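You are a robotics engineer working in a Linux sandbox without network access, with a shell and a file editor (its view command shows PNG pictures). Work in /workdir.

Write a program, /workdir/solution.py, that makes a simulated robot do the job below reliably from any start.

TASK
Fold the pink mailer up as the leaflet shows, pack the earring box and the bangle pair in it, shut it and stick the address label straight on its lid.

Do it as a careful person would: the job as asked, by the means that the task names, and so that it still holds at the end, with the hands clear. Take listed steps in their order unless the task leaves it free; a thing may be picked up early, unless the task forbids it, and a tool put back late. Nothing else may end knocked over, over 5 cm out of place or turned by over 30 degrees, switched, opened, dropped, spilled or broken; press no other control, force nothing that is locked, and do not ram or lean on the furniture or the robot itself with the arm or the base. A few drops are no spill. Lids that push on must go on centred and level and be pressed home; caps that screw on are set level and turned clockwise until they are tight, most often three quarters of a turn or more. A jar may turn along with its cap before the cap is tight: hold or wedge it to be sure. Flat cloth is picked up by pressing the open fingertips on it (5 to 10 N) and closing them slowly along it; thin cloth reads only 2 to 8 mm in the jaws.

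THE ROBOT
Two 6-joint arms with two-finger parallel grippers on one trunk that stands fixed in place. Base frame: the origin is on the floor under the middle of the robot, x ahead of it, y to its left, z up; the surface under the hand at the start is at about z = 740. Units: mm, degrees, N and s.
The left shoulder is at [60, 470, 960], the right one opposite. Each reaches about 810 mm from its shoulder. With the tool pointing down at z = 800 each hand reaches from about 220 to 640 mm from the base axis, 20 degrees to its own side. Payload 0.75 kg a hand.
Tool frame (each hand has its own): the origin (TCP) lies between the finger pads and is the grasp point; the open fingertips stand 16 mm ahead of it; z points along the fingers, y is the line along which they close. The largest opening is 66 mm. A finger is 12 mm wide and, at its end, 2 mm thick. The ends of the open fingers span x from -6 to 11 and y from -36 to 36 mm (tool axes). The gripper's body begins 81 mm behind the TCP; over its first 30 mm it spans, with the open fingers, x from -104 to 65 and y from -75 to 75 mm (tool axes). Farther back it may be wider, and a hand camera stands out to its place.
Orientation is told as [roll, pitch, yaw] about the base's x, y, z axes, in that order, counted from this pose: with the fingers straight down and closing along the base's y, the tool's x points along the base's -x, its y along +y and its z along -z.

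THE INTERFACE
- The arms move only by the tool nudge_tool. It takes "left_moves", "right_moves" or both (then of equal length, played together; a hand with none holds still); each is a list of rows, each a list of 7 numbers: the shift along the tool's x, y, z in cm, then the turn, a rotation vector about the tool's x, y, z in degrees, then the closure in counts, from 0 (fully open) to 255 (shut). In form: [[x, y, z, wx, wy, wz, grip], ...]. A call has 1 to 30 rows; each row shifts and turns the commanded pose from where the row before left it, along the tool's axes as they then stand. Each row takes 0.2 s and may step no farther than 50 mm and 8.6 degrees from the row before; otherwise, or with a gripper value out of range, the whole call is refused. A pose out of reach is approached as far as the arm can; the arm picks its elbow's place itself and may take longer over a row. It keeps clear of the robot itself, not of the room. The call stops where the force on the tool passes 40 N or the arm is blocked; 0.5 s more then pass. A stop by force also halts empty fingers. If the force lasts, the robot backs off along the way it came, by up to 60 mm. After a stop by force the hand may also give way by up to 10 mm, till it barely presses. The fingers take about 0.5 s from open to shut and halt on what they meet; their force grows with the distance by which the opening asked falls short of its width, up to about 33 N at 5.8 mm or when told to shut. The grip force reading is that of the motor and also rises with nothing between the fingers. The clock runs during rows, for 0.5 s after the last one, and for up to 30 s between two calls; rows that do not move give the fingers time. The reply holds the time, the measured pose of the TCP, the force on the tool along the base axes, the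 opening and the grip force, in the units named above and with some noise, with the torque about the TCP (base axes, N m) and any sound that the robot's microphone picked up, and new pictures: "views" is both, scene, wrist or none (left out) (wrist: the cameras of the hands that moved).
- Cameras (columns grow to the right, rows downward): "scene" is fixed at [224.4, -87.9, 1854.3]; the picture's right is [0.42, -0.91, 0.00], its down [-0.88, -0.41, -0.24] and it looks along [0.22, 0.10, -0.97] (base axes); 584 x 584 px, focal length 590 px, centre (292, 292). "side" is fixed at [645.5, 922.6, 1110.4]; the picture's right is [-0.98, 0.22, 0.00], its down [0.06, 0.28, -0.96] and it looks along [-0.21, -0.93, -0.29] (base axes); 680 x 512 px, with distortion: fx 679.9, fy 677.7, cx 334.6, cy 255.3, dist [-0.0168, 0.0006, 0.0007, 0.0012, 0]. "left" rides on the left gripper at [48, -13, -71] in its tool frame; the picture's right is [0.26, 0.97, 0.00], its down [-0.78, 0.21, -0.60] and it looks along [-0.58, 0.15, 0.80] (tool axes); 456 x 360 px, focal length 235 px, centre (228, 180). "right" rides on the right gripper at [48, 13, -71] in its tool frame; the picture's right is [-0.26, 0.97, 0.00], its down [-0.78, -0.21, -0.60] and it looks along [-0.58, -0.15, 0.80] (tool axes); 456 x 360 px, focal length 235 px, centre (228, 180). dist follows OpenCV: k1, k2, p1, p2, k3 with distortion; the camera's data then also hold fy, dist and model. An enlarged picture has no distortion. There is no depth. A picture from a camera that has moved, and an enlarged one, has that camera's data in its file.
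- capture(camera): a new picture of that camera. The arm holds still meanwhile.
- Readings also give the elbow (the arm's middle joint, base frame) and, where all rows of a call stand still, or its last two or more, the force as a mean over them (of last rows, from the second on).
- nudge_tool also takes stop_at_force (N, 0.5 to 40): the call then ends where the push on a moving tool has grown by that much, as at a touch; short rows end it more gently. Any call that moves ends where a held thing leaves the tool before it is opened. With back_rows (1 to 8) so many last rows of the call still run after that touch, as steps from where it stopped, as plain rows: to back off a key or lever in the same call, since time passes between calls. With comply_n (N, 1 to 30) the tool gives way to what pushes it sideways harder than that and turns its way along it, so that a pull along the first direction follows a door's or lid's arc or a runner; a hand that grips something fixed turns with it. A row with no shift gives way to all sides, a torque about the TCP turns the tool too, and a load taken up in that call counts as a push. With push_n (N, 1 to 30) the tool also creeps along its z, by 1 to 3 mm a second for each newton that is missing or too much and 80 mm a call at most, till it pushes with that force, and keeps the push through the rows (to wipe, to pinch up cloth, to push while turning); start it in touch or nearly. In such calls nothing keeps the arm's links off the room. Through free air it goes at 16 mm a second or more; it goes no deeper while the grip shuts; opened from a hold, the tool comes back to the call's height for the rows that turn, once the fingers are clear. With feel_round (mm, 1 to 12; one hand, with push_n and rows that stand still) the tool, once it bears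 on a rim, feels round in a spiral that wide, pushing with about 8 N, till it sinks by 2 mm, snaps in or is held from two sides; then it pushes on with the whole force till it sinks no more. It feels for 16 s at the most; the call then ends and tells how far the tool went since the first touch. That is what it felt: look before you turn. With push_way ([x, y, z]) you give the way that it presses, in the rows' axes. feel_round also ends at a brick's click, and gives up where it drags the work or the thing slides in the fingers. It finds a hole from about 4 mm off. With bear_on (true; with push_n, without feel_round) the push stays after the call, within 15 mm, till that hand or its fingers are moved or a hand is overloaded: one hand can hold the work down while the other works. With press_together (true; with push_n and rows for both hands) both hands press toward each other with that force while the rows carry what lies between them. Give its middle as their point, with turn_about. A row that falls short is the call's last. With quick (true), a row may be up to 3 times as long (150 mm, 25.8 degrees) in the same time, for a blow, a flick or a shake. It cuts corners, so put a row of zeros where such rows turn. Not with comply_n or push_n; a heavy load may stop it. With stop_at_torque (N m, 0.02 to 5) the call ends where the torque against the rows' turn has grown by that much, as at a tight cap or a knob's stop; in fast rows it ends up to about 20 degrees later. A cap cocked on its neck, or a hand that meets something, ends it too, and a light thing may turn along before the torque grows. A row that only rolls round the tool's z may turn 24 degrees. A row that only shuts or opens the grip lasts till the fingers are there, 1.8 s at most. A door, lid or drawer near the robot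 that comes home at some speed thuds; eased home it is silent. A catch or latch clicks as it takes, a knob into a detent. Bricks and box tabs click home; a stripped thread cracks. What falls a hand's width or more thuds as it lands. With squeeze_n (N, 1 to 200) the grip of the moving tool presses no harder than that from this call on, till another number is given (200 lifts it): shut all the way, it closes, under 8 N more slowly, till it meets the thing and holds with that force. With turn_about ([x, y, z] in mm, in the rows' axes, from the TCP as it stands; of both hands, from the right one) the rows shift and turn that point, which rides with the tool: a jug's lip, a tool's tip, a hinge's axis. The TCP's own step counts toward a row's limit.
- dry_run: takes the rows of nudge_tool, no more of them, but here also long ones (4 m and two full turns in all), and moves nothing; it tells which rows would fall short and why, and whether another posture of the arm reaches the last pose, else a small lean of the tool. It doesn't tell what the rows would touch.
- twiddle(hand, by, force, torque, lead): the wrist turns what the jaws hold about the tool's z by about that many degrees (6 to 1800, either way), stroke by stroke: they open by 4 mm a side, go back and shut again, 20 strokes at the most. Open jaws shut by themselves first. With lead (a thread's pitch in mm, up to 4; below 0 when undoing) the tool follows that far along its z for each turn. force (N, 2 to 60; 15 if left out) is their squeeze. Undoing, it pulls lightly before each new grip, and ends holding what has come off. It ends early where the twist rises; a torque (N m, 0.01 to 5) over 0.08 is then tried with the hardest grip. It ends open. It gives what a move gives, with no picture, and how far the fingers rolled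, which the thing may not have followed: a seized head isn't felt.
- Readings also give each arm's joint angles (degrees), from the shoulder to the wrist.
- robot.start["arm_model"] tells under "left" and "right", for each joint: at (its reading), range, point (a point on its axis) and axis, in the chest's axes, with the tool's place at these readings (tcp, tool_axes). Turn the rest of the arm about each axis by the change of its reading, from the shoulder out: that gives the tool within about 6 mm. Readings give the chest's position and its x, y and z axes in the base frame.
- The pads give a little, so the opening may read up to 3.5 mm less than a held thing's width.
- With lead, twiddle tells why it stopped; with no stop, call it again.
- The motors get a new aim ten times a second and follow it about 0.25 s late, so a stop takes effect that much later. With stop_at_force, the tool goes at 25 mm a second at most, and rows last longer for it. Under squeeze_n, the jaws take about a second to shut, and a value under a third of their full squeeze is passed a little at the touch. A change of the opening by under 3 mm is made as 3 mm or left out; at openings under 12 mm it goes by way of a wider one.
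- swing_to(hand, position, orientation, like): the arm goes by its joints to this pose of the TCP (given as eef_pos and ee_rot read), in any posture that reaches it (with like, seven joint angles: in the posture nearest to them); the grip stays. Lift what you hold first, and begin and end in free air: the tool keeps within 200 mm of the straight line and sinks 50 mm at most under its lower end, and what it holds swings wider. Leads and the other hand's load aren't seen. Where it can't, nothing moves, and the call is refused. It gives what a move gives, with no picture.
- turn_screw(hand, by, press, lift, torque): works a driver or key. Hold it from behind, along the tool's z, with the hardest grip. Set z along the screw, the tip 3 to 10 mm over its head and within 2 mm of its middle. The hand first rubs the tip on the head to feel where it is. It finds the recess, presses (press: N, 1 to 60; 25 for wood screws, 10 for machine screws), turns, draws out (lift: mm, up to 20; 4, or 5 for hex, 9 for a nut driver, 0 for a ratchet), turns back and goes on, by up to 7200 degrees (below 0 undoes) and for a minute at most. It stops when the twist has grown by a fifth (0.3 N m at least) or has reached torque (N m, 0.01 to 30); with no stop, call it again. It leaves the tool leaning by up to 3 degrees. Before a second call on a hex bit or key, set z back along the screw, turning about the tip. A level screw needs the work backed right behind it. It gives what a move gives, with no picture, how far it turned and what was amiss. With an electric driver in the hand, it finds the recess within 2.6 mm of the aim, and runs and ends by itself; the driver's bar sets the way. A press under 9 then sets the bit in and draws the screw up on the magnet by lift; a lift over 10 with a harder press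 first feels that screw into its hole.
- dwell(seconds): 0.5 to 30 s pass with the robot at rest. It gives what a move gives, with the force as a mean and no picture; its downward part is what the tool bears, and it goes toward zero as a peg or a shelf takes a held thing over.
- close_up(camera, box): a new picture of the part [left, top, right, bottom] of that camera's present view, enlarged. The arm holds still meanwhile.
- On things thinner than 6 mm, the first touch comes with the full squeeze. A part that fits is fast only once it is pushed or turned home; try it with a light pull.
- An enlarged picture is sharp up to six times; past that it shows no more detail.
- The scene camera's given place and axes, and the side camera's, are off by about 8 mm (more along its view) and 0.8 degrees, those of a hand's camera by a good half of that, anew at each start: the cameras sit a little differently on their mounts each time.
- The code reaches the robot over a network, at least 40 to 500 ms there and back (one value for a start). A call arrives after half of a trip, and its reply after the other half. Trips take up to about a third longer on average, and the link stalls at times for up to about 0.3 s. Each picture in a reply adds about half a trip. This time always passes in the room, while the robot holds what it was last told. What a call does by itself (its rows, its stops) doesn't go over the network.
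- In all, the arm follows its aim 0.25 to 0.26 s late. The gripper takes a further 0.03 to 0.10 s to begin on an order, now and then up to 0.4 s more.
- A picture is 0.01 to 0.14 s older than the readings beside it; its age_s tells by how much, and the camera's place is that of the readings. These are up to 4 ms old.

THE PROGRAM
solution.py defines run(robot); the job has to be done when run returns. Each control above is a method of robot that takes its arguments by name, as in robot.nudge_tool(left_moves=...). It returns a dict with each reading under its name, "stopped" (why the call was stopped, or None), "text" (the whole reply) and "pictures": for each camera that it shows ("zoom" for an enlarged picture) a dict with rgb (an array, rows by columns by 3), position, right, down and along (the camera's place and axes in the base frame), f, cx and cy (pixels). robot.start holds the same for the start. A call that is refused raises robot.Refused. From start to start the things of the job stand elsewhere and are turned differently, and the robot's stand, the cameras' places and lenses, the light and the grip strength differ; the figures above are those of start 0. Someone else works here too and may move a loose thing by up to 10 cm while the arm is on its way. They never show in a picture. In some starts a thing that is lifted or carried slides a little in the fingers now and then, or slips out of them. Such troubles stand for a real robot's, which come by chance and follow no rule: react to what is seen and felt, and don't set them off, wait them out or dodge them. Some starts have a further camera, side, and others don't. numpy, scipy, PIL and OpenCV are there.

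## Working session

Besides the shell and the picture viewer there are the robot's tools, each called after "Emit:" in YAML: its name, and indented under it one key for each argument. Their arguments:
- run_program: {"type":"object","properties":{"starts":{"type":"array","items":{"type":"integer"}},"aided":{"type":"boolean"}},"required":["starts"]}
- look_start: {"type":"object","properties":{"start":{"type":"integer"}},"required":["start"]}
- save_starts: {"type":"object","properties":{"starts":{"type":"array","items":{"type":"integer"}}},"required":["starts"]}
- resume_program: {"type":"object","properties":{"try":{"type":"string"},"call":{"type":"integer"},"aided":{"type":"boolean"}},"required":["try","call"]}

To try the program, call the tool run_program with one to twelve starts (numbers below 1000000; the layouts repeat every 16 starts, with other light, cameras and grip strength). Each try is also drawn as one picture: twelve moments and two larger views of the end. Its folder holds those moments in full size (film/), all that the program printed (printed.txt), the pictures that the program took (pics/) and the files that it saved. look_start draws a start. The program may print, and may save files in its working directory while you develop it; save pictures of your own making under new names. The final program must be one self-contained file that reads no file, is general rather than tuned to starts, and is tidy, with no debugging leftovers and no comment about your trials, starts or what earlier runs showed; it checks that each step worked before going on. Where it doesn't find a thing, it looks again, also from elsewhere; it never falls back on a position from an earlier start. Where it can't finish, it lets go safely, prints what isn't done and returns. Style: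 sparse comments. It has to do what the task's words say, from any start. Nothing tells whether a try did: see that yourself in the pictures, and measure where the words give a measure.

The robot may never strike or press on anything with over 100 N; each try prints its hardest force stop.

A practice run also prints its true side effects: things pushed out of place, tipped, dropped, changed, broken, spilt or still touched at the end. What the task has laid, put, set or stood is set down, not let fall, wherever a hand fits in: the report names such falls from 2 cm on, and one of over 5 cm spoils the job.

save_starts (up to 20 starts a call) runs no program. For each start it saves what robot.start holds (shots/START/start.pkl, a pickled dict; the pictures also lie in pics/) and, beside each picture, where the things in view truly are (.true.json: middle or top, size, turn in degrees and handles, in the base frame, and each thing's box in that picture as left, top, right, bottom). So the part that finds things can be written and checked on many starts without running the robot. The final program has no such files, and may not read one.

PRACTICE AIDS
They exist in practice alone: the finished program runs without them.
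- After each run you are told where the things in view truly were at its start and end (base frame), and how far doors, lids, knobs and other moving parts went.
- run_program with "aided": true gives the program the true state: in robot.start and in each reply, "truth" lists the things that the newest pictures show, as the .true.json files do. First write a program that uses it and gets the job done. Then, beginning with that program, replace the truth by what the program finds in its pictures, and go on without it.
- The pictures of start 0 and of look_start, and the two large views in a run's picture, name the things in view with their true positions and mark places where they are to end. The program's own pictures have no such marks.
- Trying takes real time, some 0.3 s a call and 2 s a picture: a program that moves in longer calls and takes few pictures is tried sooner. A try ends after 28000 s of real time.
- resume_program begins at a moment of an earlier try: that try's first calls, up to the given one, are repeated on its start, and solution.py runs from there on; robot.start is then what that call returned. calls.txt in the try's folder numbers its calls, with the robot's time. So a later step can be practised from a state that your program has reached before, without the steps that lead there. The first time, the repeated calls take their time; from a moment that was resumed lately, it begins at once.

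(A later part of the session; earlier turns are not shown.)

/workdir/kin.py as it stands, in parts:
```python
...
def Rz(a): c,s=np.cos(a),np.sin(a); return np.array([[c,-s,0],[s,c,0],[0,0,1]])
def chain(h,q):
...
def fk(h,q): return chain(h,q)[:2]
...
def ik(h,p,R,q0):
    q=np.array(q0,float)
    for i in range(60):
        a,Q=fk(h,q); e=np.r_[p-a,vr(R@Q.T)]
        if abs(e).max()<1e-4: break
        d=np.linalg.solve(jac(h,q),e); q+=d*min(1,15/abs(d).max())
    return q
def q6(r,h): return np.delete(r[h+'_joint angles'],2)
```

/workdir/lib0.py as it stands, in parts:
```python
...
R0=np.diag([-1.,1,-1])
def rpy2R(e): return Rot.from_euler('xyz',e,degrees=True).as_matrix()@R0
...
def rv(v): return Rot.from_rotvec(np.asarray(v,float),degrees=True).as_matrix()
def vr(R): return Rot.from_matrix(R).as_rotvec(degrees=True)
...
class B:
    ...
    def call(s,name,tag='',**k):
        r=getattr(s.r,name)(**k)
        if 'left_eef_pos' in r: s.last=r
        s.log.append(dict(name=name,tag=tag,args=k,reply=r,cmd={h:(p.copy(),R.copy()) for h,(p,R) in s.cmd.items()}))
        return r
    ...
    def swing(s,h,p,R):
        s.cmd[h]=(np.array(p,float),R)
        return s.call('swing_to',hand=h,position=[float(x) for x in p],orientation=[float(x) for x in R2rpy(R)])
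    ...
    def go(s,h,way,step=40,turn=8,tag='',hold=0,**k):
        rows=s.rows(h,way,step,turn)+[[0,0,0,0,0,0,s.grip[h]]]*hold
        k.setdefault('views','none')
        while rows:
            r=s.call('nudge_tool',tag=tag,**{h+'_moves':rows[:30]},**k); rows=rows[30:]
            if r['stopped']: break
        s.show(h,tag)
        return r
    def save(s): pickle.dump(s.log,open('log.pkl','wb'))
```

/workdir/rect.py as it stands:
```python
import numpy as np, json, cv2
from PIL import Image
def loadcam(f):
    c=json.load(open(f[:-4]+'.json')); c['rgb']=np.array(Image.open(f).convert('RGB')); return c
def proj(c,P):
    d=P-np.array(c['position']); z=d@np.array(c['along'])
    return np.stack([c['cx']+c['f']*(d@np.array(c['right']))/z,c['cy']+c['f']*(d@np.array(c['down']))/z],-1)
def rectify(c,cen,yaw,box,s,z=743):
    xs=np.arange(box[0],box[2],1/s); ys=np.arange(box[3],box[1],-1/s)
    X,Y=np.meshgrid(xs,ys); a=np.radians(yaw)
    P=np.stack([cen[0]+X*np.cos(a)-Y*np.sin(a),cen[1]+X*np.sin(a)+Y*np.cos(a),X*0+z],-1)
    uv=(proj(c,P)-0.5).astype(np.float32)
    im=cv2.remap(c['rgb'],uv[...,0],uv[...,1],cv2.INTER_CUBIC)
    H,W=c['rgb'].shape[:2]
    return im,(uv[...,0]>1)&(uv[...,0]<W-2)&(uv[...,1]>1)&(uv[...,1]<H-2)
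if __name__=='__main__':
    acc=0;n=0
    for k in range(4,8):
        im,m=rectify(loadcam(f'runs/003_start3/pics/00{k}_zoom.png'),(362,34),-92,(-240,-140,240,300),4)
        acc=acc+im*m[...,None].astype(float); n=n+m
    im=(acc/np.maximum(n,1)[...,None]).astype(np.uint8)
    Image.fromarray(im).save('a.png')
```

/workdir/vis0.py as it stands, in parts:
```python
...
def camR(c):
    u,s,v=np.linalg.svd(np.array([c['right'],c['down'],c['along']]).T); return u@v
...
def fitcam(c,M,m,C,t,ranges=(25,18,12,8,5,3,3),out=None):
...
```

```bash
cd /workdir; ls runs; cut -c1-190 runs/004*/printed.txt | grep -v "^every"
```

```text
002_start0
003_start3
004_start1
004_start10
  4 look right t=8.8 p [299.2  27.6 890.5] err [ -0.8  -4.4 -10.5] rerr [-1.4  0.6  0.1] F [-3.0, -5.0, 0.0] w 66.0 0.0  ["right joints allow a turn about the tool's z of: [110.0, -240.0]"]
  6 look right t=12.3 p [299.5  29.  845.8] err [-0.5 -3.  -5.2] rerr [-1.   0.5 -0.7] F [1.3, 0.6, 0.9] w 66.0 0.0  ["right joints allow a turn about the tool's z of: [170.0, -180.0]"]
  8 look right t=15.9 p [309.9  56.7 839.8] err [ -0.1  -5.3 -11.2] rerr [-1.5  0.8 -0.5] F [-3.6, -6.1, 0.9] w 66.0 0.0  ["right joints allow a turn about the tool's z of: [230.0, -120.0]"]
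 10 look right t=22.7 p [304.6 -30.9 832.3] err [ -5.4  -2.9 -18.7] rerr [-2.   1.2  0.4] F [1.7, 2.8, -1.1] w 66.0 0.0  ["right joints allow a turn about the tool's z of: [70.0, -270.0]"]
 12 look right t=25.5 p [333.9 -68.6 827. ] err [ -6.1  -0.6 -14. ] rerr [-2.8  2.1 -0.3] F [1.5, 2.7, -1.2] w 66.0 0.1  ["right joints allow a turn about the tool's z of: [140.0, -230.0]"]
 14 look right t=29.2 p [332.5 -68.8 834. ] err [-7.5 -0.8 -7. ] rerr [-2.2  1.6 -0.6] F [-2.4, -1.0, 1.1] w 66.0 0.0  ["right joints allow a turn about the tool's z of: [200.0, -140.0]"]
right hand would fall short: row 1 (row 1: joint 2 at its end (1 is at the shoulder); short by 16.0 mm and 35.0 degrees; no clear posture reaches the last pose from here)
 16 look right t=32.6 p [336.7 -42.3 835.3] err [ -3.3 -14.3  -5.7] rerr [ 21.3   7.9 -26.8] F [-1.8, -0.8, -0.1] w 66.0 0.1  ['right hand out of reach, approached as far as the arm can: row
 19 look right t=40.8 p [335.1 -45.4 824.4] err [ -4.9 -17.4 -16.6] rerr [ 20.1   8.8 -26.2] F [0.4, 1.5, 0.3] w 66.0 0.1  ["right joints allow a turn about the tool's z of: [0.0, -340.0]"]
 21 look right t=45.4 p [386.2  -6.9 832.3] err [ 16.2 -38.9  -8.7] rerr [ 19.5   8.6 -27.1] F [3.0, 3.9, -0.8] w 66.0 0.0  ["right joints allow a turn about the tool's z of: [70.0, -280.0]"
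 23 look right t=49.0 p [437.3 -71.5 846.6] err [ -2.7 -73.5 -24.4] rerr [ 20.3   8.6 -26.7] F [-3.0, -1.6, 1.6] w 66.0 0.1  ["right joints allow a turn about the tool's z of: [150.0, -200.0
 25 look right t=52.5 p [299.2 -71.5 825.5] err [-20.8  -3.5 -15.5] rerr [ 20.6   8.4 -26.7] F [-2.3, -3.9, 0.2] w 66.0 0.0  ["right joints allow a turn about the tool's z of: [100.0, -250.0
 27 look right t=57.9 p [268.1 -83.  824.3] err [-31.9  15.  -16.7] rerr [ 21.2   8.  -26.5] F [0.5, 1.0, 0.8] w 66.0 0.0  ["right joints allow a turn about the tool's z of: [180.0, -30.0]"]
 29 look right t=62.5 p [401.2  32.  912. ] err [ 51.2 -60.   21. ] rerr [ 20.5   8.3 -26.5] F [-1.4, -1.6, 0.7] w 66.0 0.0  ["right joints allow a turn about the tool's z of: [200.0, -150.0
 31 look right t=66.3 p [ 301.1 -122.3  959.5] err [ -8.9 -54.3 -31.5] rerr [ 20.5   8.5 -26.9] F [1.4, 1.2, -0.5] w 66.0 0.0  ["right joints allow a turn about the tool's z of: [180.0, -160
 33 look right t=69.9 p [332.1  -3.3 915. ] err [ 32.1 -35.3  14. ] rerr [ 20.6   8.5 -26.4] F [-2.7, -3.2, 0.4] w 66.0 0.0  ["right joints allow a turn about the tool's z of: [100.0, -240.0
 34  right t=72.7 p [ 186.7 -347.2  869.7] err [-143.3   72.8 -130.3] rerr [ 21.7   8.2 -26.7] F [1.5, 0.4, -0.2] w 66.0 0.0  ["right hand out of reach, approached as far as the arm can: row
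 36 look left t=77.5 p [297.5  37.  891.7] err [-2.5  5.  -9.3] rerr [ 1.2  0.6 -0.1] F [-1.4, 3.0, -0.2] w 66.0 0.1  ["left joints allow a turn about the tool's z of: [230.0, -110.0]"]
 38 look left t=80.9 p [298.5  34.1 846. ] err [-1.5  2.1 -5. ] rerr [0.8 0.5 0.2] F [-0.3, 1.1, 0.8] w 66.0 0.0  ["left joints allow a turn about the tool's z of: [170.0, -170.0]"]
 40 look left t=84.5 p [310.2   9.5 842.1] err [ 0.2  7.5 -8.9] rerr [1.3 0.8 0.6] F [-1.8, 3.1, 0.4] w 66.0 0.1  ["left joints allow a turn about the tool's z of: [110.0, -230.0]"]
 42 look left t=91.3 p [304.4  95.  836.5] err [ -5.6   3.  -14.5] rerr [ 1.6  0.9 -0.6] F [1.6, -2.7, -1.5] w 66.0 0.1  ["left joints allow a turn about the tool's z of: [270.0, -70.0]"]
 44 look left t=94.4 p [335.1 134.1 831.1] err [-4.9  2.1 -9.9] rerr [ 0.9  1.  -0. ] F [1.9, -0.9, -1.4] w 66.0 0.1  ["left joints allow a turn about the tool's z of: [150.0, -210.0]"]
 46 look left t=98.0 p [332.3 134.3 835.5] err [-7.7  2.3 -5.5] rerr [0.9 1.  0.3] F [-1.9, 1.7, 0.4] w 66.0 0.0  ["left joints allow a turn about the tool's z of: [130.0, -210.0]"]
 48 look left t=102.9 p [338.   95.8 832.5] err [-2.   3.8 -8.5] rerr [1.  0.8 0.5] F [-1.3, 3.6, -0.4] w 66.0 0.0  ["left joints allow a turn about the tool's z of: [140.0, -200.0]"]
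 51 look left t=111.1 p [338.4  95.7 830. ] err [ -1.6   3.7 -11. ] rerr [1.  1.  0.1] F [2.3, -3.1, -0.6] w 66.0 0.0  ["left joints allow a turn about the tool's z of: [320.0, -20.0]"]
 53 look left t=115.7 p [364.3  34.9 822.6] err [ -5.7   2.9 -18.4] rerr [1.7 0.8 0.2] F [1.1, -2.4, -1.1] w 66.0 0.0  ["left joints allow a turn about the tool's z of: [260.0, -90.0]"]
 55 look left t=119.3 p [436.2  65.4 861. ] err [ -3.8   3.4 -10. ] rerr [ 0.9  0.9 -0.3] F [-5.2, 3.5, -0.1] w 66.0 0.1  ["left joints allow a turn about the tool's z of: [210.0, -130.0]"]
 57 look left t=122.8 p [317.3 134.5 826.5] err [ -2.7   2.5 -14.5] rerr [1.3 1.2 0.1] F [2.2, -4.3, -1.2] w 66.0 0.0  ["left joints allow a turn about the tool's z of: [230.0, -110.0]"]
 59 look left t=127.9 p [297.6 161.5 836.9] err [-2.4 -0.5 -4.1] rerr [ 0.2  0.2 -0.2] F [0.0, -1.8, 0.0] w 66.0 0.1  ["left joints allow a turn about the tool's z of: [80.0, -260.0]"]
 61 look left t=132.5 p [347.3 -20.9 880.9] err [ -2.7   7.1 -10.1] rerr [1.1 0.8 0.1] F [-2.4, 2.4, 0.9] w 66.0 0.0  ["left joints allow a turn about the tool's z of: [180.0, -160.0]"]
 63 look left t=136.3 p [309.5 136.  975.9] err [ -0.5   4.  -15.1] rerr [1.4 1.6 0.7] F [1.1, -1.8, -0.4] w 66.0 0.0  ["left joints allow a turn about the tool's z of: [160.0, -180.0]"]
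 65 look left t=140.0 p [298.   38.3 892.8] err [-2.   6.3 -8.2] rerr [ 0.9  0.8 -0.1] F [-0.7, 3.1, -0.4] w 66.0 0.0  ["left joints allow a turn about the tool's z of: [230.0, -110.0]"]
 66  left t=143.0 p [328.7 419.8 991.6] err [-1.3 -0.2 -8.4] rerr [0.1 1.1 0.1] F [1.9, 0.0, 0.3] w 66.0 0.1  ["left joints allow a turn about the tool's z of: [180.0, -160.0]"]
 67 grip left t=144.6 p [328.4 419.9 991.5] err [-1.6 -0.1 -8.5] rerr [ 0.1  1.2 -0. ] F [3.1, -1.2, 0.7] w 66.0 0.1  ["left joints allow a turn about the tool's z of: [180.0, -160.0]"]
 68 grip left t=146.4 p [328.1 419.4 992.2] err [-1.9 -0.6 -7.8] rerr [-0.1  1.1 -0.1] F [2.7, -1.0, -0.8] w 49.0 0.1  ["left joints allow a turn about the tool's z of: [180.0, -160.0]"]
 69 grip left t=148.2 p [327.8 419.8 992.2] err [-2.2 -0.2 -7.8] rerr [-0.1  1.1 -0.1] F [1.9, -1.7, 0.0] w 33.0 0.2  ["left joints allow a turn about the tool's z of: [180.0, -160.0]"]
 70 grip left t=150.1 p [327.5 420.2 992.2] err [-2.5  0.2 -7.8] rerr [ 0.   1.2 -0.1] F [0.7, -0.7, -0.3] w 16.0 0.0  ["left joints allow a turn about the tool's z of: [180.0, -160.0]"]
 71 grip left t=151.9 p [327.3 420.5 992.3] err [-2.7  0.5 -7.7] rerr [ 0.   1.2 -0.1] F [0.1, 0.5, -0.3] w 6.1 0.1  ["left joints allow a turn about the tool's z of: [180.0, -160.0]"]
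 72 grip left t=153.7 p [327.8 420.5 992.2] err [-2.2  0.5 -7.8] rerr [-0.2  1.1 -0.2] F [2.0, -0.7, 0.0] w 0.0 18.6  ["left joints allow a turn about the tool's z of: [180.0, -160.0]"]
 73 grip right t=155.3 p [ 184.5 -349.   869. ] err [-145.5   71.  -131. ] rerr [ 21.6   8.3 -26.7] F [0.1, -0.4, 0.2] w 66.0 0.1  ["right joints allow a turn about the tool's z of: [30.0, 0
 74 grip right t=157.1 p [ 184.5 -349.   869. ] err [-145.5   71.  -131. ] rerr [ 21.6   8.2 -26.7] F [-1.2, -0.5, 0.9] w 49.0 0.1  ["right joints allow a turn about the tool's z of: [90.0, 
 75 grip right t=159.0 p [ 184.5 -349.   869. ] err [-145.5   71.  -131. ] rerr [ 21.6   8.3 -26.6] F [0.4, 0.5, -0.4] w 33.0 0.0  ["right joints allow a turn about the tool's z of: [90.0, -
 76 grip right t=160.8 p [ 184.5 -349.   869. ] err [-145.5   71.  -131. ] rerr [ 21.6   8.3 -26.6] F [-0.3, -0.1, -0.1] w 16.0 0.0  ["right joints allow a turn about the tool's z of: [90.0,
 77 grip right t=162.4 p [ 184.5 -349.   869. ] err [-145.5   71.  -131. ] rerr [ 21.6   8.3 -26.6] F [-0.2, 0.3, 0.4] w 6.1 0.3  ["right joints allow a turn about the tool's z of: [90.0, -2
 78 grip right t=164.2 p [ 183.9 -349.3  868.9] err [-146.1   70.7 -131.1] rerr [ 21.4   8.4 -26.5] F [0.1, 0.3, 0.2] w 0.0 19.1  ["right joints allow a turn about the tool's z of: [90.0, -2
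185.52443408966064
  4 look right t=7.7 p [297.6   0.9 892.6] err [-2.4 -6.1 -8.4] rerr [-1.4  0.7  0.1] F [-1.7, -4.2, -0.7] w 66.0 0.1  ["right joints allow a turn about the tool's z of: [110.0, -230.0]"]
  6 look right t=10.7 p [299.4   5.2 846.2] err [-0.6 -1.8 -4.8] rerr [-0.3  0.2 -0.5] F [0.0, 1.5, 1.5] w 66.0 0.1  ["right joints allow a turn about the tool's z of: [170.0, -170.0]"]
  8 look right t=14.0 p [312.5  30.2 840. ] err [ -0.5  -6.8 -11. ] rerr [-1.4  0.7 -0.5] F [-2.9, -5.9, 0.6] w 66.0 0.0  ["right joints allow a turn about the tool's z of: [230.0, -110.0]"]
 10 look right t=20.4 p [309.1 -55.9 833.8] err [ -3.9  -2.9 -17.2] rerr [-1.6  1.1  0.3] F [1.8, 4.1, -1.5] w 66.0 0.1  ["right joints allow a turn about the tool's z of: [70.0, -270.0]"]
 12 look right t=23.0 p [335.5 -91.4 829.1] err [ -7.5   1.6 -11.9] rerr [-2.9  2.3 -0.3] F [1.9, 2.8, -0.3] w 66.0 0.1  ["right joints allow a turn about the tool's z of: [160.0, -200.0]"]
 14 look right t=26.3 p [333.8 -94.4 834.3] err [-9.2 -1.4 -6.7] rerr [-2.5  1.8 -0.6] F [-3.0, -1.9, 0.6] w 66.0 0.0  ["right joints allow a turn about the tool's z of: [200.0, -140.0]"]
right hand would fall short: row 1 (row 1: joint 2 at its end (1 is at the shoulder); short by 11.0 mm and 25.0 degrees; no clear posture reaches the last pose from here; it does with the to
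 16 look right t=29.8 p [340.5 -64.6 841.5] err [ -2.5 -11.6   0.5] rerr [ 13.5   5.8 -18.3] F [-5.2, -7.2, 1.5] w 66.0 0.1  ['right hand out of reach, approached as far as the arm can: row 
 19 look right t=37.8 p [339.3 -65.7 830.7] err [ -3.7 -12.7 -10.3] rerr [ 13.    6.2 -18. ] F [-0.7, -1.0, 0.5] w 66.0 0.1  ["right joints allow a turn about the tool's z of: [10.0, -330.0]
 21 look right t=42.1 p [381.6 -18.9 828.5] err [  8.6 -25.9 -12.5] rerr [ 11.9   6.5 -18.2] F [0.7, 2.1, -0.8] w 66.0 0.0  ["right joints allow a turn about the tool's z of: [70.0, -270.0]"
 23 look right t=45.3 p [440.6 -75.1 852.9] err [ -2.4 -52.1 -18.1] rerr [ 12.5   6.6 -18.3] F [-3.0, -1.7, 0.6] w 66.0 0.1  ["right joints allow a turn about the tool's z of: [140.0, -200.0
 25 look right t=48.4 p [305.2 -96.1 827.5] err [-17.8  -3.1 -13.5] rerr [ 13.4   6.1 -17.9] F [-1.0, -1.5, -0.1] w 66.0 0.2  ["right joints allow a turn about the tool's z of: [100.0, -240.
 27 look right t=53.0 p [ 274.7 -115.4  828.7] err [-25.3   7.6 -12.3] rerr [ 13.8   5.7 -17.5] F [-0.3, 1.1, 1.5] w 66.0 0.2  ["right joints allow a turn about the tool's z of: [300.0, -50.
 29 look right t=57.3 p [388.6  24.9 902.7] err [ 35.6 -42.1  11.7] rerr [ 12.7   6.3 -18. ] F [-1.8, -3.4, 1.2] w 66.0 0.0  ["right joints allow a turn about the tool's z of: [180.0, -170.0
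 31 look right t=60.8 p [ 309.3 -131.3  968.9] err [ -3.7 -38.3 -22.1] rerr [ 12.8   6.5 -18.7] F [2.5, 1.4, 0.1] w 66.0 0.0  ["right joints allow a turn about the tool's z of: [180.0, -160.
 33 look right t=64.0 p [320.  -14.7 908.8] err [ 20.  -21.7   7.8] rerr [ 12.7   6.4 -18.1] F [-2.6, -3.5, -0.5] w 66.0 0.0  ["right joints allow a turn about the tool's z of: [100.0, -240.
 34  right t=66.8 p [ 218.6 -438.1  913.3] err [-111.4  -18.1  -86.7] rerr [ 14.    6.2 -18.1] F [2.4, -0.4, 1.1] w 66.0 0.0  ["right joints allow a turn about the tool's z of: [170.0, -180.
 36 look left t=71.5 p [297.8  12.8 891.6] err [-2.2  5.8 -9.4] rerr [ 1.2  0.7 -0.2] F [-1.8, 3.7, 0.4] w 66.0 0.0  ["left joints allow a turn about the tool's z of: [230.0, -110.0]"]
 38 look left t=74.5 p [299.5  10.  845.4] err [-0.5  3.  -5.6] rerr [0.6 0.4 0.5] F [0.8, -0.9, 0.9] w 66.0 0.1  ["left joints allow a turn about the tool's z of: [170.0, -170.0]"]
 40 look left t=77.8 p [311.8 -16.7 840.2] err [ -1.2   6.3 -10.8] rerr [1.4 0.6 0.8] F [-2.2, 5.3, -0.8] w 66.0 0.0  ["left joints allow a turn about the tool's z of: [110.0, -230.0]"]
 42 look left t=84.2 p [308.2  70.5 835.3] err [ -4.8   3.5 -15.7] rerr [ 1.7  1.  -0.4] F [2.7, -2.2, -0.9] w 66.0 0.1  ["left joints allow a turn about the tool's z of: [270.0, -70.0]"]
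 44 look left t=86.9 p [337.4 107.5 830.5] err [ -5.6   0.5 -10.5] rerr [2.4 2.4 0.5] F [1.3, -1.6, -0.8] w 66.0 0.0  ["left joints allow a turn about the tool's z of: [190.0, -170.0]"]
 46 look left t=90.1 p [334.3 108.6 834.7] err [-8.7  1.6 -6.3] rerr [2.5 2.  0.5] F [-2.1, 1.4, 1.0] w 66.0 0.1  ["left joints allow a turn about the tool's z of: [140.0, -200.0]"]
left hand would fall short: row 1 (row 1: joint 2, 5 at its end (1 is at the shoulder); short by 8.0 mm and 16.0 degrees; no clear posture reaches the last pose from here; it does with the t
 48 look left t=93.8 p [339.3  77.  831.8] err [-3.7 10.  -9.2] rerr [-7.9  4.8 12.8] F [-2.2, 5.4, 0.8] w 66.0 0.0  ['left hand out of reach, approached as far as the arm can: row 15 (row 1
 51 look left t=101.5 p [338.9  77.9 823.2] err [ -4.1  10.9 -17.8] rerr [-7.4  5.4 12.4] F [2.8, -6.2, -0.9] w 66.0 0.0  ["left joints allow a turn about the tool's z of: [330.0, -20.0]"]
 53 look left t=105.7 p [378.4  25.  827.3] err [  5.4  18.  -13.7] rerr [-7.   5.1 13. ] F [1.6, -3.0, -1.5] w 66.0 0.0  ["left joints allow a turn about the tool's z of: [260.0, -80.0]"]
 55 look left t=109.0 p [442.   73.4 853.7] err [ -1.   36.4 -17.3] rerr [-7.5  5.1 12.8] F [-3.6, 2.1, 0.5] w 66.0 0.0  ["left joints allow a turn about the tool's z of: [210.0, -130.0]"]
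 57 look left t=112.1 p [311.3 109.7 827.6] err [-11.7   2.7 -13.4] rerr [-8.   4.9 12.3] F [0.0, -1.5, -0.5] w 66.0 0.1  ["left joints allow a turn about the tool's z of: [240.0, -100.0]"]
 59 look left t=116.8 p [280.5 132.1 829.5] err [-19.5  -4.9 -11.5] rerr [-8.5  4.5 12.3] F [-0.6, -0.2, -0.2] w 66.0 0.1  ["left joints allow a turn about the tool's z of: [70.0, -280.0]"]
 61 look left t=121.1 p [378.2 -26.6 896.8] err [25.2 26.4  5.8] rerr [-7.8  5.2 12.7] F [-1.7, 2.7, 0.1] w 66.0 0.1  ["left joints allow a turn about the tool's z of: [180.0, -170.0]"]
 63 look left t=124.5 p [310.5 133.5 971.4] err [ -2.5  26.5 -19.6] rerr [-7.3  5.6 13.4] F [-0.3, -0.3, -1.3] w 66.0 0.0  ["left joints allow a turn about the tool's z of: [160.0, -180.0]"]
 65 look left t=127.8 p [313.3  22.6 903.5] err [13.3 15.6  2.5] rerr [-8.1  5.  12.6] F [-1.5, 2.5, 0.3] w 66.0 0.1  ["left joints allow a turn about the tool's z of: [240.0, -100.0]"]
 66  left t=130.6 p [259.9 434.2 943.3] err [-70.1  14.2 -56.7] rerr [-9.5  4.8 12.8] F [2.5, 0.5, 1.2] w 66.0 0.2  ["left joints allow a turn about the tool's z of: [180.0, -160.0]"]
 67 grip left t=132.0 p [259.3 434.3 943.6] err [-70.7  14.3 -56.4] rerr [-9.5  4.9 12.7] F [1.8, -0.3, -0.2] w 66.0 0.0  ["left joints allow a turn about the tool's z of: [180.0, -160.0]"]
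 68 grip left t=133.6 p [259.1 435.2 943.3] err [-70.9  15.2 -56.7] rerr [-9.2  4.9 12.6] F [0.7, -1.1, 0.2] w 49.0 0.1  ["left joints allow a turn about the tool's z of: [180.0, -160.0]"]
 69 grip left t=135.0 p [258.9 435.4 943.2] err [-71.1  15.4 -56.8] rerr [-9.2  5.  12.6] F [1.8, -1.6, 0.9] w 33.0 0.0  ["left joints allow a turn about the tool's z of: [180.0, -160.0]"]
 70 grip left t=136.6 p [258.7 435.4 943.1] err [-71.3  15.4 -56.9] rerr [-9.2  5.  12.6] F [0.0, -0.1, -0.1] w 16.0 0.0  ["left joints allow a turn about the tool's z of: [180.0, -160.0]"]
 71 grip left t=138.0 p [258.6 435.4 943.1] err [-71.4  15.4 -56.9] rerr [-9.2  5.  12.6] F [1.2, -0.7, 0.5] w 6.0 0.0  ["left joints allow a turn about the tool's z of: [180.0, -160.0]"]
 72 grip left t=139.4 p [258.5 435.3 943. ] err [-71.5  15.3 -57. ] rerr [-9.2  5.  12.6] F [1.7, 0.6, -0.4] w 0.0 22.9  ["left joints allow a turn about the tool's z of: [180.0, -160.0]"]
 73 grip right t=140.8 p [ 215.7 -438.8  912.3] err [-114.3  -18.8  -87.7] rerr [ 13.9   6.4 -18. ] F [0.3, -0.4, 0.9] w 66.0 0.2  ["right joints allow a turn about the tool's z of: [170.0, 
 74 grip right t=142.4 p [ 216.6 -439.   912.3] err [-113.4  -19.   -87.7] rerr [ 14.    6.1 -17.7] F [-0.1, -0.1, 0.5] w 49.0 0.0  ["right joints allow a turn about the tool's z of: [170.0,
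 75 grip right t=144.0 p [ 216.5 -438.9  912.3] err [-113.5  -18.9  -87.7] rerr [ 14.1   6.1 -17.6] F [-0.3, 0.6, 0.0] w 33.0 0.1  ["right joints allow a turn about the tool's z of: [170.0, 
 76 grip right t=145.6 p [ 216.  -438.6  912.4] err [-114.   -18.6  -87.6] rerr [ 14.1   6.2 -17.6] F [1.3, -0.1, -0.5] w 16.0 0.1  ["right joints allow a turn about the tool's z of: [170.0,
 77 grip right t=147.0 p [ 216.4 -438.7  912.3] err [-113.6  -18.7  -87.7] rerr [ 14.1   6.1 -17.8] F [-0.6, 0.5, 0.5] w 6.0 0.1  ["right joints allow a turn about the tool's z of: [170.0, -
 78 grip right t=148.4 p [ 216.4 -438.6  912.3] err [-113.6  -18.6  -87.7] rerr [ 14.1   6.1 -17.7] F [-0.2, 0.0, 0.7] w 0.0 22.5  ["right joints allow a turn about the tool's z of: [170.0, 
168.94249773025513
```

```bash
cd /workdir; cat > an3.py <<'E'
from vis0 import *
import sys
np.set_printoptions(precision=2,suppress=True,linewidth=200)
for run,cen,yaw in [('004_start10',(293,7),-88),('004_start1',(290,32),-78)]:
  L=pickle.load(open(f'runs/{run}/log.pkl','rb'))
  M=Rz(np.radians(yaw)); m=np.array([*cen,743.])
  D=[]
  for i,l in enumerate(L):
    r=l['reply']
    if l['tag'] not in('look',): continue
    if i+1<len(L) and L[i+1]['tag']=='look': continue
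    h='left' if 'left_moves' in l['args'] else 'right'
    c=r['pictures'][h]; C0=camR(c); t0=np.array(c['position'])
    best=None
    for d in [(0,0,0),(3,0,0),(-3,0,0),(0,3,0),(0,-3,0)]:
        try: f=fitcam(c,M,m,rv(d)@C0,t0)
        except Exception: continue
        if best is None or f[2]/(f[3]+.3)>best[2]/(best[3]+.3): best=f
    C,t,n,e=fitcam(c,M,m,best[0],best[1],(3,2))
    p=np.array(r[h+'_eef_pos']); R=rpy2R(r[h+'_ee_rot'])
    if n>90 and e<.25: D.append((h,q6(r,h),p,R,C0,t0,C,t,ik(h,*l['cmd'][h],q6(r,h))))
    else: print('bad',i,n,e)
  pickle.dump(D,open(f'cal{run.split("start")[1]}.pkl','wb'))
E
python3 an3.py
cat > an4.py <<'E'
from kin import *
from scipy.optimize import least_squares
np.set_printoptions(precision=2,suppress=True,linewidth=200)
def grav(h,q):
    p,R,P,A=chain(h,q); o,e,w=P[1],P[2],P[3]; f=(w-e)/300
    u=(e-o); 
    ms=[(0.8,o+u*.72,1),(0.79,e+f*106,2),(0.32,e+f*251,3),(0.41,w+R[:,2]*47,4),(0.115,w+R[:,2]*109,5),(0.42,w+R@[-34,0,95],5),(0.17,w+R[:,2]*150,5)]
    return np.array([sum(A[j]@np.cross(c-P[j],[0,0,-9.81e-3*m]) for m,c,k in ms if k>=j) for j in range(6)])
if __name__=='__main__':
  for s in (3,10,1):
    D=pickle.load(open(f'cal{s}.pkl','rb'))
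    for h in('left','right'):
        d=[x for x in D if x[0]==h]
        Cm=np.mean([x[3].T@x[4] for x in d],0); u,_,v=np.linalg.svd(Cm); Cm=u@v; tm=np.mean([x[3].T@(x[5]-x[2]) for x in d],0)
        qs=[ik(h,x[5]-x[4]@Cm.T@tm,x[4]@Cm.T,x[1]) for x in d]; G=[grav(h,q) for q in qs]
        for name,pri in [('off',[2,0,0,0]),('off+flex',[2,1,0,0]),('off+flex+play',[2,1,1,0]),('off+flex+play+sin',[2,1,1,1])]:
            sig=np.r_[[pri[0]]*6,[pri[1]]*6,[pri[2]]*6,[pri[3]]*12,[4]*3,[.5]*3,.4,.4,.2,.3]
            def res(y):
                x=y*sig; r=[]
                for q,g,e in zip(qs,G,d):
                    p,R=fk(h,q+x[:6]+x[6:12]*g+x[12:18]*np.tanh(g/.05)+x[18:24]*np.sin(np.radians(q))+x[24:30]*np.cos(np.radians(q)))
                    t=p+R@(tm+x[30:33]); C=R@rv(x[33:36])@Cm
                    m=np.array([300,0,743]); W=rv([0,0,x[39]])
                    r+=[(W@(e[7]-m)+m+x[36:39]-t)/.3,vr(W@e[6]@C.T)/.1]
                return np.r_[np.concatenate(r),y]
            r=least_squares(res,np.zeros(len(sig))); x=r.x*sig; f=r.fun[:-len(sig)].reshape(-1,6)
            print(s,h,len(d),name,'rms',(f[:,:3].std()*.3).round(2),(f[:,3:].std()*.1).round(2),'off',x[:6],'flex',x[7:11],'play',x[13:18],'cam',x[30:36])
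E
python3 an4.py
```

```text
bad 41 90 0.10345592039134255
3 left 9 off rms 0.33 0.08 off [ 0.48  0.12 -0.11 -2.58  1.29  0.77] flex [-0. -0. -0.  0.] play [0. 0. 0. 0. 0.] cam [-2.34 -0.69 -2.04  0.34 -0.21 -0.03]
3 left 9 off+flex rms 0.29 0.08 off [ 0.49  0.78 -0.76 -2.63  1.28  0.69] flex [-0.06  0.12  0.    0.18] play [-0.  0.  0. -0. -0.] cam [-2.41 -0.71 -2.14  0.38 -0.17 -0.03]
3 left 9 off+flex+play rms 0.29 0.08 off [ 0.5   0.66 -0.8  -2.65  1.34  0.6 ] flex [-0.06  0.16  0.09  0.41] play [ 0.16 -0.2  -0.   -0.06  0.25] cam [-2.51 -0.64 -2.08  0.39 -0.16 -0.02]
3 left 9 off+flex+play+sin rms 0.19 0.06 off [ 0.27 -0.73 -0.26 -1.99  0.85  0.27] flex [ 0.14 -0.02 -0.31  0.6 ] play [-0.18 -0.07  0.07 -0.05  0.47] cam [-2.07 -0.6  -3.22  0.39 -0.28 -0.  ]
3 right 9 off rms 0.37 0.09 off [ 0.44  0.57 -0.59 -2.14  1.22  0.13] flex [-0.  0.  0.  0.] play [-0. -0. -0. -0.  0.] cam [-1.61 -5.14  1.04  0.18 -0.68  0.07]
3 right 9 off+flex rms 0.32 0.08 off [ 0.45  1.48 -1.15 -2.18  1.22  0.1 ] flex [-0.07  0.1   0.02 -0.18] play [ 0. -0.  0.  0. -0.] cam [-1.65 -5.08  0.82  0.16 -0.64  0.07]
3 right 9 off+flex+play rms 0.33 0.08 off [ 0.46  1.24 -0.92 -2.22  1.23  0.05] flex [-0.08  0.09  0.1  -0.23] play [ 0.31 -0.23 -0.01  0.06  0.23] cam [-1.69 -5.06  0.76  0.12 -0.63  0.06]
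3 right 9 off+flex+play+sin rms 0.26 0.06 off [ 0.36 -0.18 -0.18 -2.18  1.24 -0.63] flex [ 0.08 -0.4  -0.17  0.16] play [-0.05 -0.04  0.23  0.1   0.43] cam [-1.67 -5.24 -0.94 -0.02 -0.84  0.02]
10 left 15 off rms 0.55 0.11 off [-0.29 -0.38  0.44  1.28 -0.56 -4.85] flex [ 0. -0. -0.  0.] play [ 0. -0. -0.  0. -0.] cam [ 5.88 -0.26 -8.75  0.1   0.48  0.29]
10 left 15 off+flex rms 0.52 0.1 off [-0.29 -0.17 -0.02  1.26 -0.59 -4.88] flex [-0.02  0.1  -0.04 -0.01] play [ 0. -0.  0. -0.  0.] cam [ 5.88 -0.34 -8.96  0.11  0.49  0.29]
10 left 15 off+flex+play rms 0.52 0.1 off [-0.29 -0.13 -0.02  1.26 -0.57 -4.88] flex [-0.02  0.11 -0.1   0.1 ] play [-0.03 -0.01  0.02 -0.03  0.09] cam [ 5.87 -0.35 -8.97  0.11  0.48  0.29]
10 left 15 off+flex+play+sin rms 0.47 0.1 off [ 0.31 -0.39  0.35  1.34 -1.   -4.85] flex [-0.03  0.11 -0.47 -0.1 ] play [-0.1   0.09  0.04 -0.01  0.14] cam [ 5.92 -0.27 -9.35  0.1   0.49  0.29]
10 right 15 off rms 0.41 0.09 off [-0.26  0.09 -0.1   0.08  1.    3.17] flex [-0.  0. -0. -0.] play [-0. -0. -0. -0. -0.] cam [-4.77 -2.79  9.1  -0.08  0.04  0.22]
10 right 15 off+flex rms 0.39 0.09 off [-0.25  0.1  -0.28  0.05  0.99  3.15] flex [ 0.    0.04 -0.2   0.08] play [ 0. -0. -0. -0.  0.] cam [-4.76 -2.8   8.97 -0.07  0.06  0.22]
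10 right 15 off+flex+play rms 0.4 0.09 off [-0.25  0.07 -0.2   0.06  0.97  3.16] flex [ 0.    0.03 -0.19 -0.07] play [ 0.02 -0.05 -0.01  0.05 -0.05] cam [-4.74 -2.83  8.98 -0.07  0.07  0.22]
10 right 15 off+flex+play+sin rms 0.37 0.08 off [ 0.41 -0.28  0.31  0.29  0.71  3.09] flex [ 0.02 -0.02 -0.3   0.07] play [-0.07  0.08 -0.02  0.02 -0.06] cam [-4.77 -2.89  8.5  -0.08  0.08  0.21]
1 left 14 off rms 0.57 0.11 off [-0.87 -0.37  0.58  2.76 -0.64  1.29] flex [-0.  0.  0.  0.] play [-0.  0. -0.  0. -0.] cam [ 1.78 -3.19 -0.35  0.06 -0.25 -0.04]
1 left 14 off+flex rms 0.51 0.11 off [-0.86 -0.35  0.01  2.73 -0.72  1.23] flex [-0.    0.14 -0.18 -0.06] play [ 0. -0.  0. -0.  0.] cam [ 1.81 -3.21 -0.61  0.07 -0.21 -0.04]
1 left 14 off+flex+play rms 0.51 0.11 off [-0.86 -0.29  0.01  2.73 -0.72  1.24] flex [-0.    0.14 -0.14 -0.03] play [-0.07  0.   -0.02 -0.01 -0.06] cam [ 1.82 -3.21 -0.61  0.07 -0.21 -0.04]
1 left 14 off+flex+play+sin rms 0.44 0.11 off [-1.66 -0.48  0.58  2.79 -1.04  1.25] flex [-0.01 -0.   -0.23 -0.05] play [-0.12  0.15  0.03 -0.   -0.14] cam [ 1.81 -3.29 -1.43  0.09 -0.22 -0.04]
1 right 15 off rms 0.38 0.08 off [ 0.75 -0.07 -0.06 -0.66 -0.99  0.76] flex [ 0.  0.  0. -0.] play [ 0. -0.  0.  0.  0.] cam [-3.16 -1.6   5.03 -0.42  0.34  0.06]
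1 right 15 off+flex rms 0.37 0.07 off [ 0.74  0.07 -0.31 -0.63 -1.04  0.76] flex [-0.01  0.07  0.12 -0.13] play [ 0. -0. -0. -0.  0.] cam [-3.14 -1.51  4.95 -0.43  0.34  0.06]
1 right 15 off+flex+play rms 0.37 0.07 off [ 0.74  0.05 -0.24 -0.64 -1.05  0.76] flex [-0.01  0.07  0.18 -0.2 ] play [ 0.01 -0.06 -0.02  0.02  0.01] cam [-3.13 -1.52  4.95 -0.42  0.35  0.06]
1 right 15 off+flex+play+sin rms 0.29 0.06 off [ 1.25  0.27 -0.08 -0.67 -1.15  0.75] flex [-0.1   0.09 -0.   -0.15] play [ 0.07 -0.02 -0.01 -0.02  0.04] cam [-3.14 -1.44  4.35 -0.42  0.35  0.05]
```

```bash
cd /workdir; cat > e3.py <<'E'
def run(robot):
    b=B(robot); rng=np.random.default_rng(1)
    b.show=lambda *a:None
    try:
        b.swing('left',[330,420,1000],R0); b.swing('right',[330,-420,1000],R0)
        for h,s in(('right',-1),('left',1)):
            for p,e in [([330,300,880],[0,0,0]),([350,200,850],[35,0,0]),([340,50,850],[20,0,60]),([380,-20,850],[10,0,30]),([450,60,850],[10,-35,0]),([330,120,850],[45,-20,-30])]:
                p=np.array(p)*[1,s,1]; R=rpy2R([-s*e[0],e[1],-s*e[2]])
                b.go(h,[(p,R,0)],hold=3)
                q0=ik(h,p,R,q6(b.last,h)); q=q0.copy()
                for k in range(8):
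                    d=rng.choice([-1,1],6) if k%2==0 else -d
                    n=10 if k<6 else 4
                    way=[(*fk(h,q+d*3*(i+1)/n),0) for i in range(n)]; q=q+d*3
                    b.go(h,way,tag='fr'); b.log[-1].update(d=d,qc=q.copy(),h=h,n=n)
                    if k%4==1:
                        b.call('dwell',tag='dw',seconds=2); b.log[-1].update(d=d,qc=q.copy(),h=h,n=0)
            b.go(h,[([330,s*420,1000],R0)])
    finally:
        for l in b.log: l['reply'].pop('pictures',None)
        b.save()
E
(cat lib0.py; grep -v "^from lib0" kin.py; cat e3.py) > solution.py
```

```text
(no output)
```

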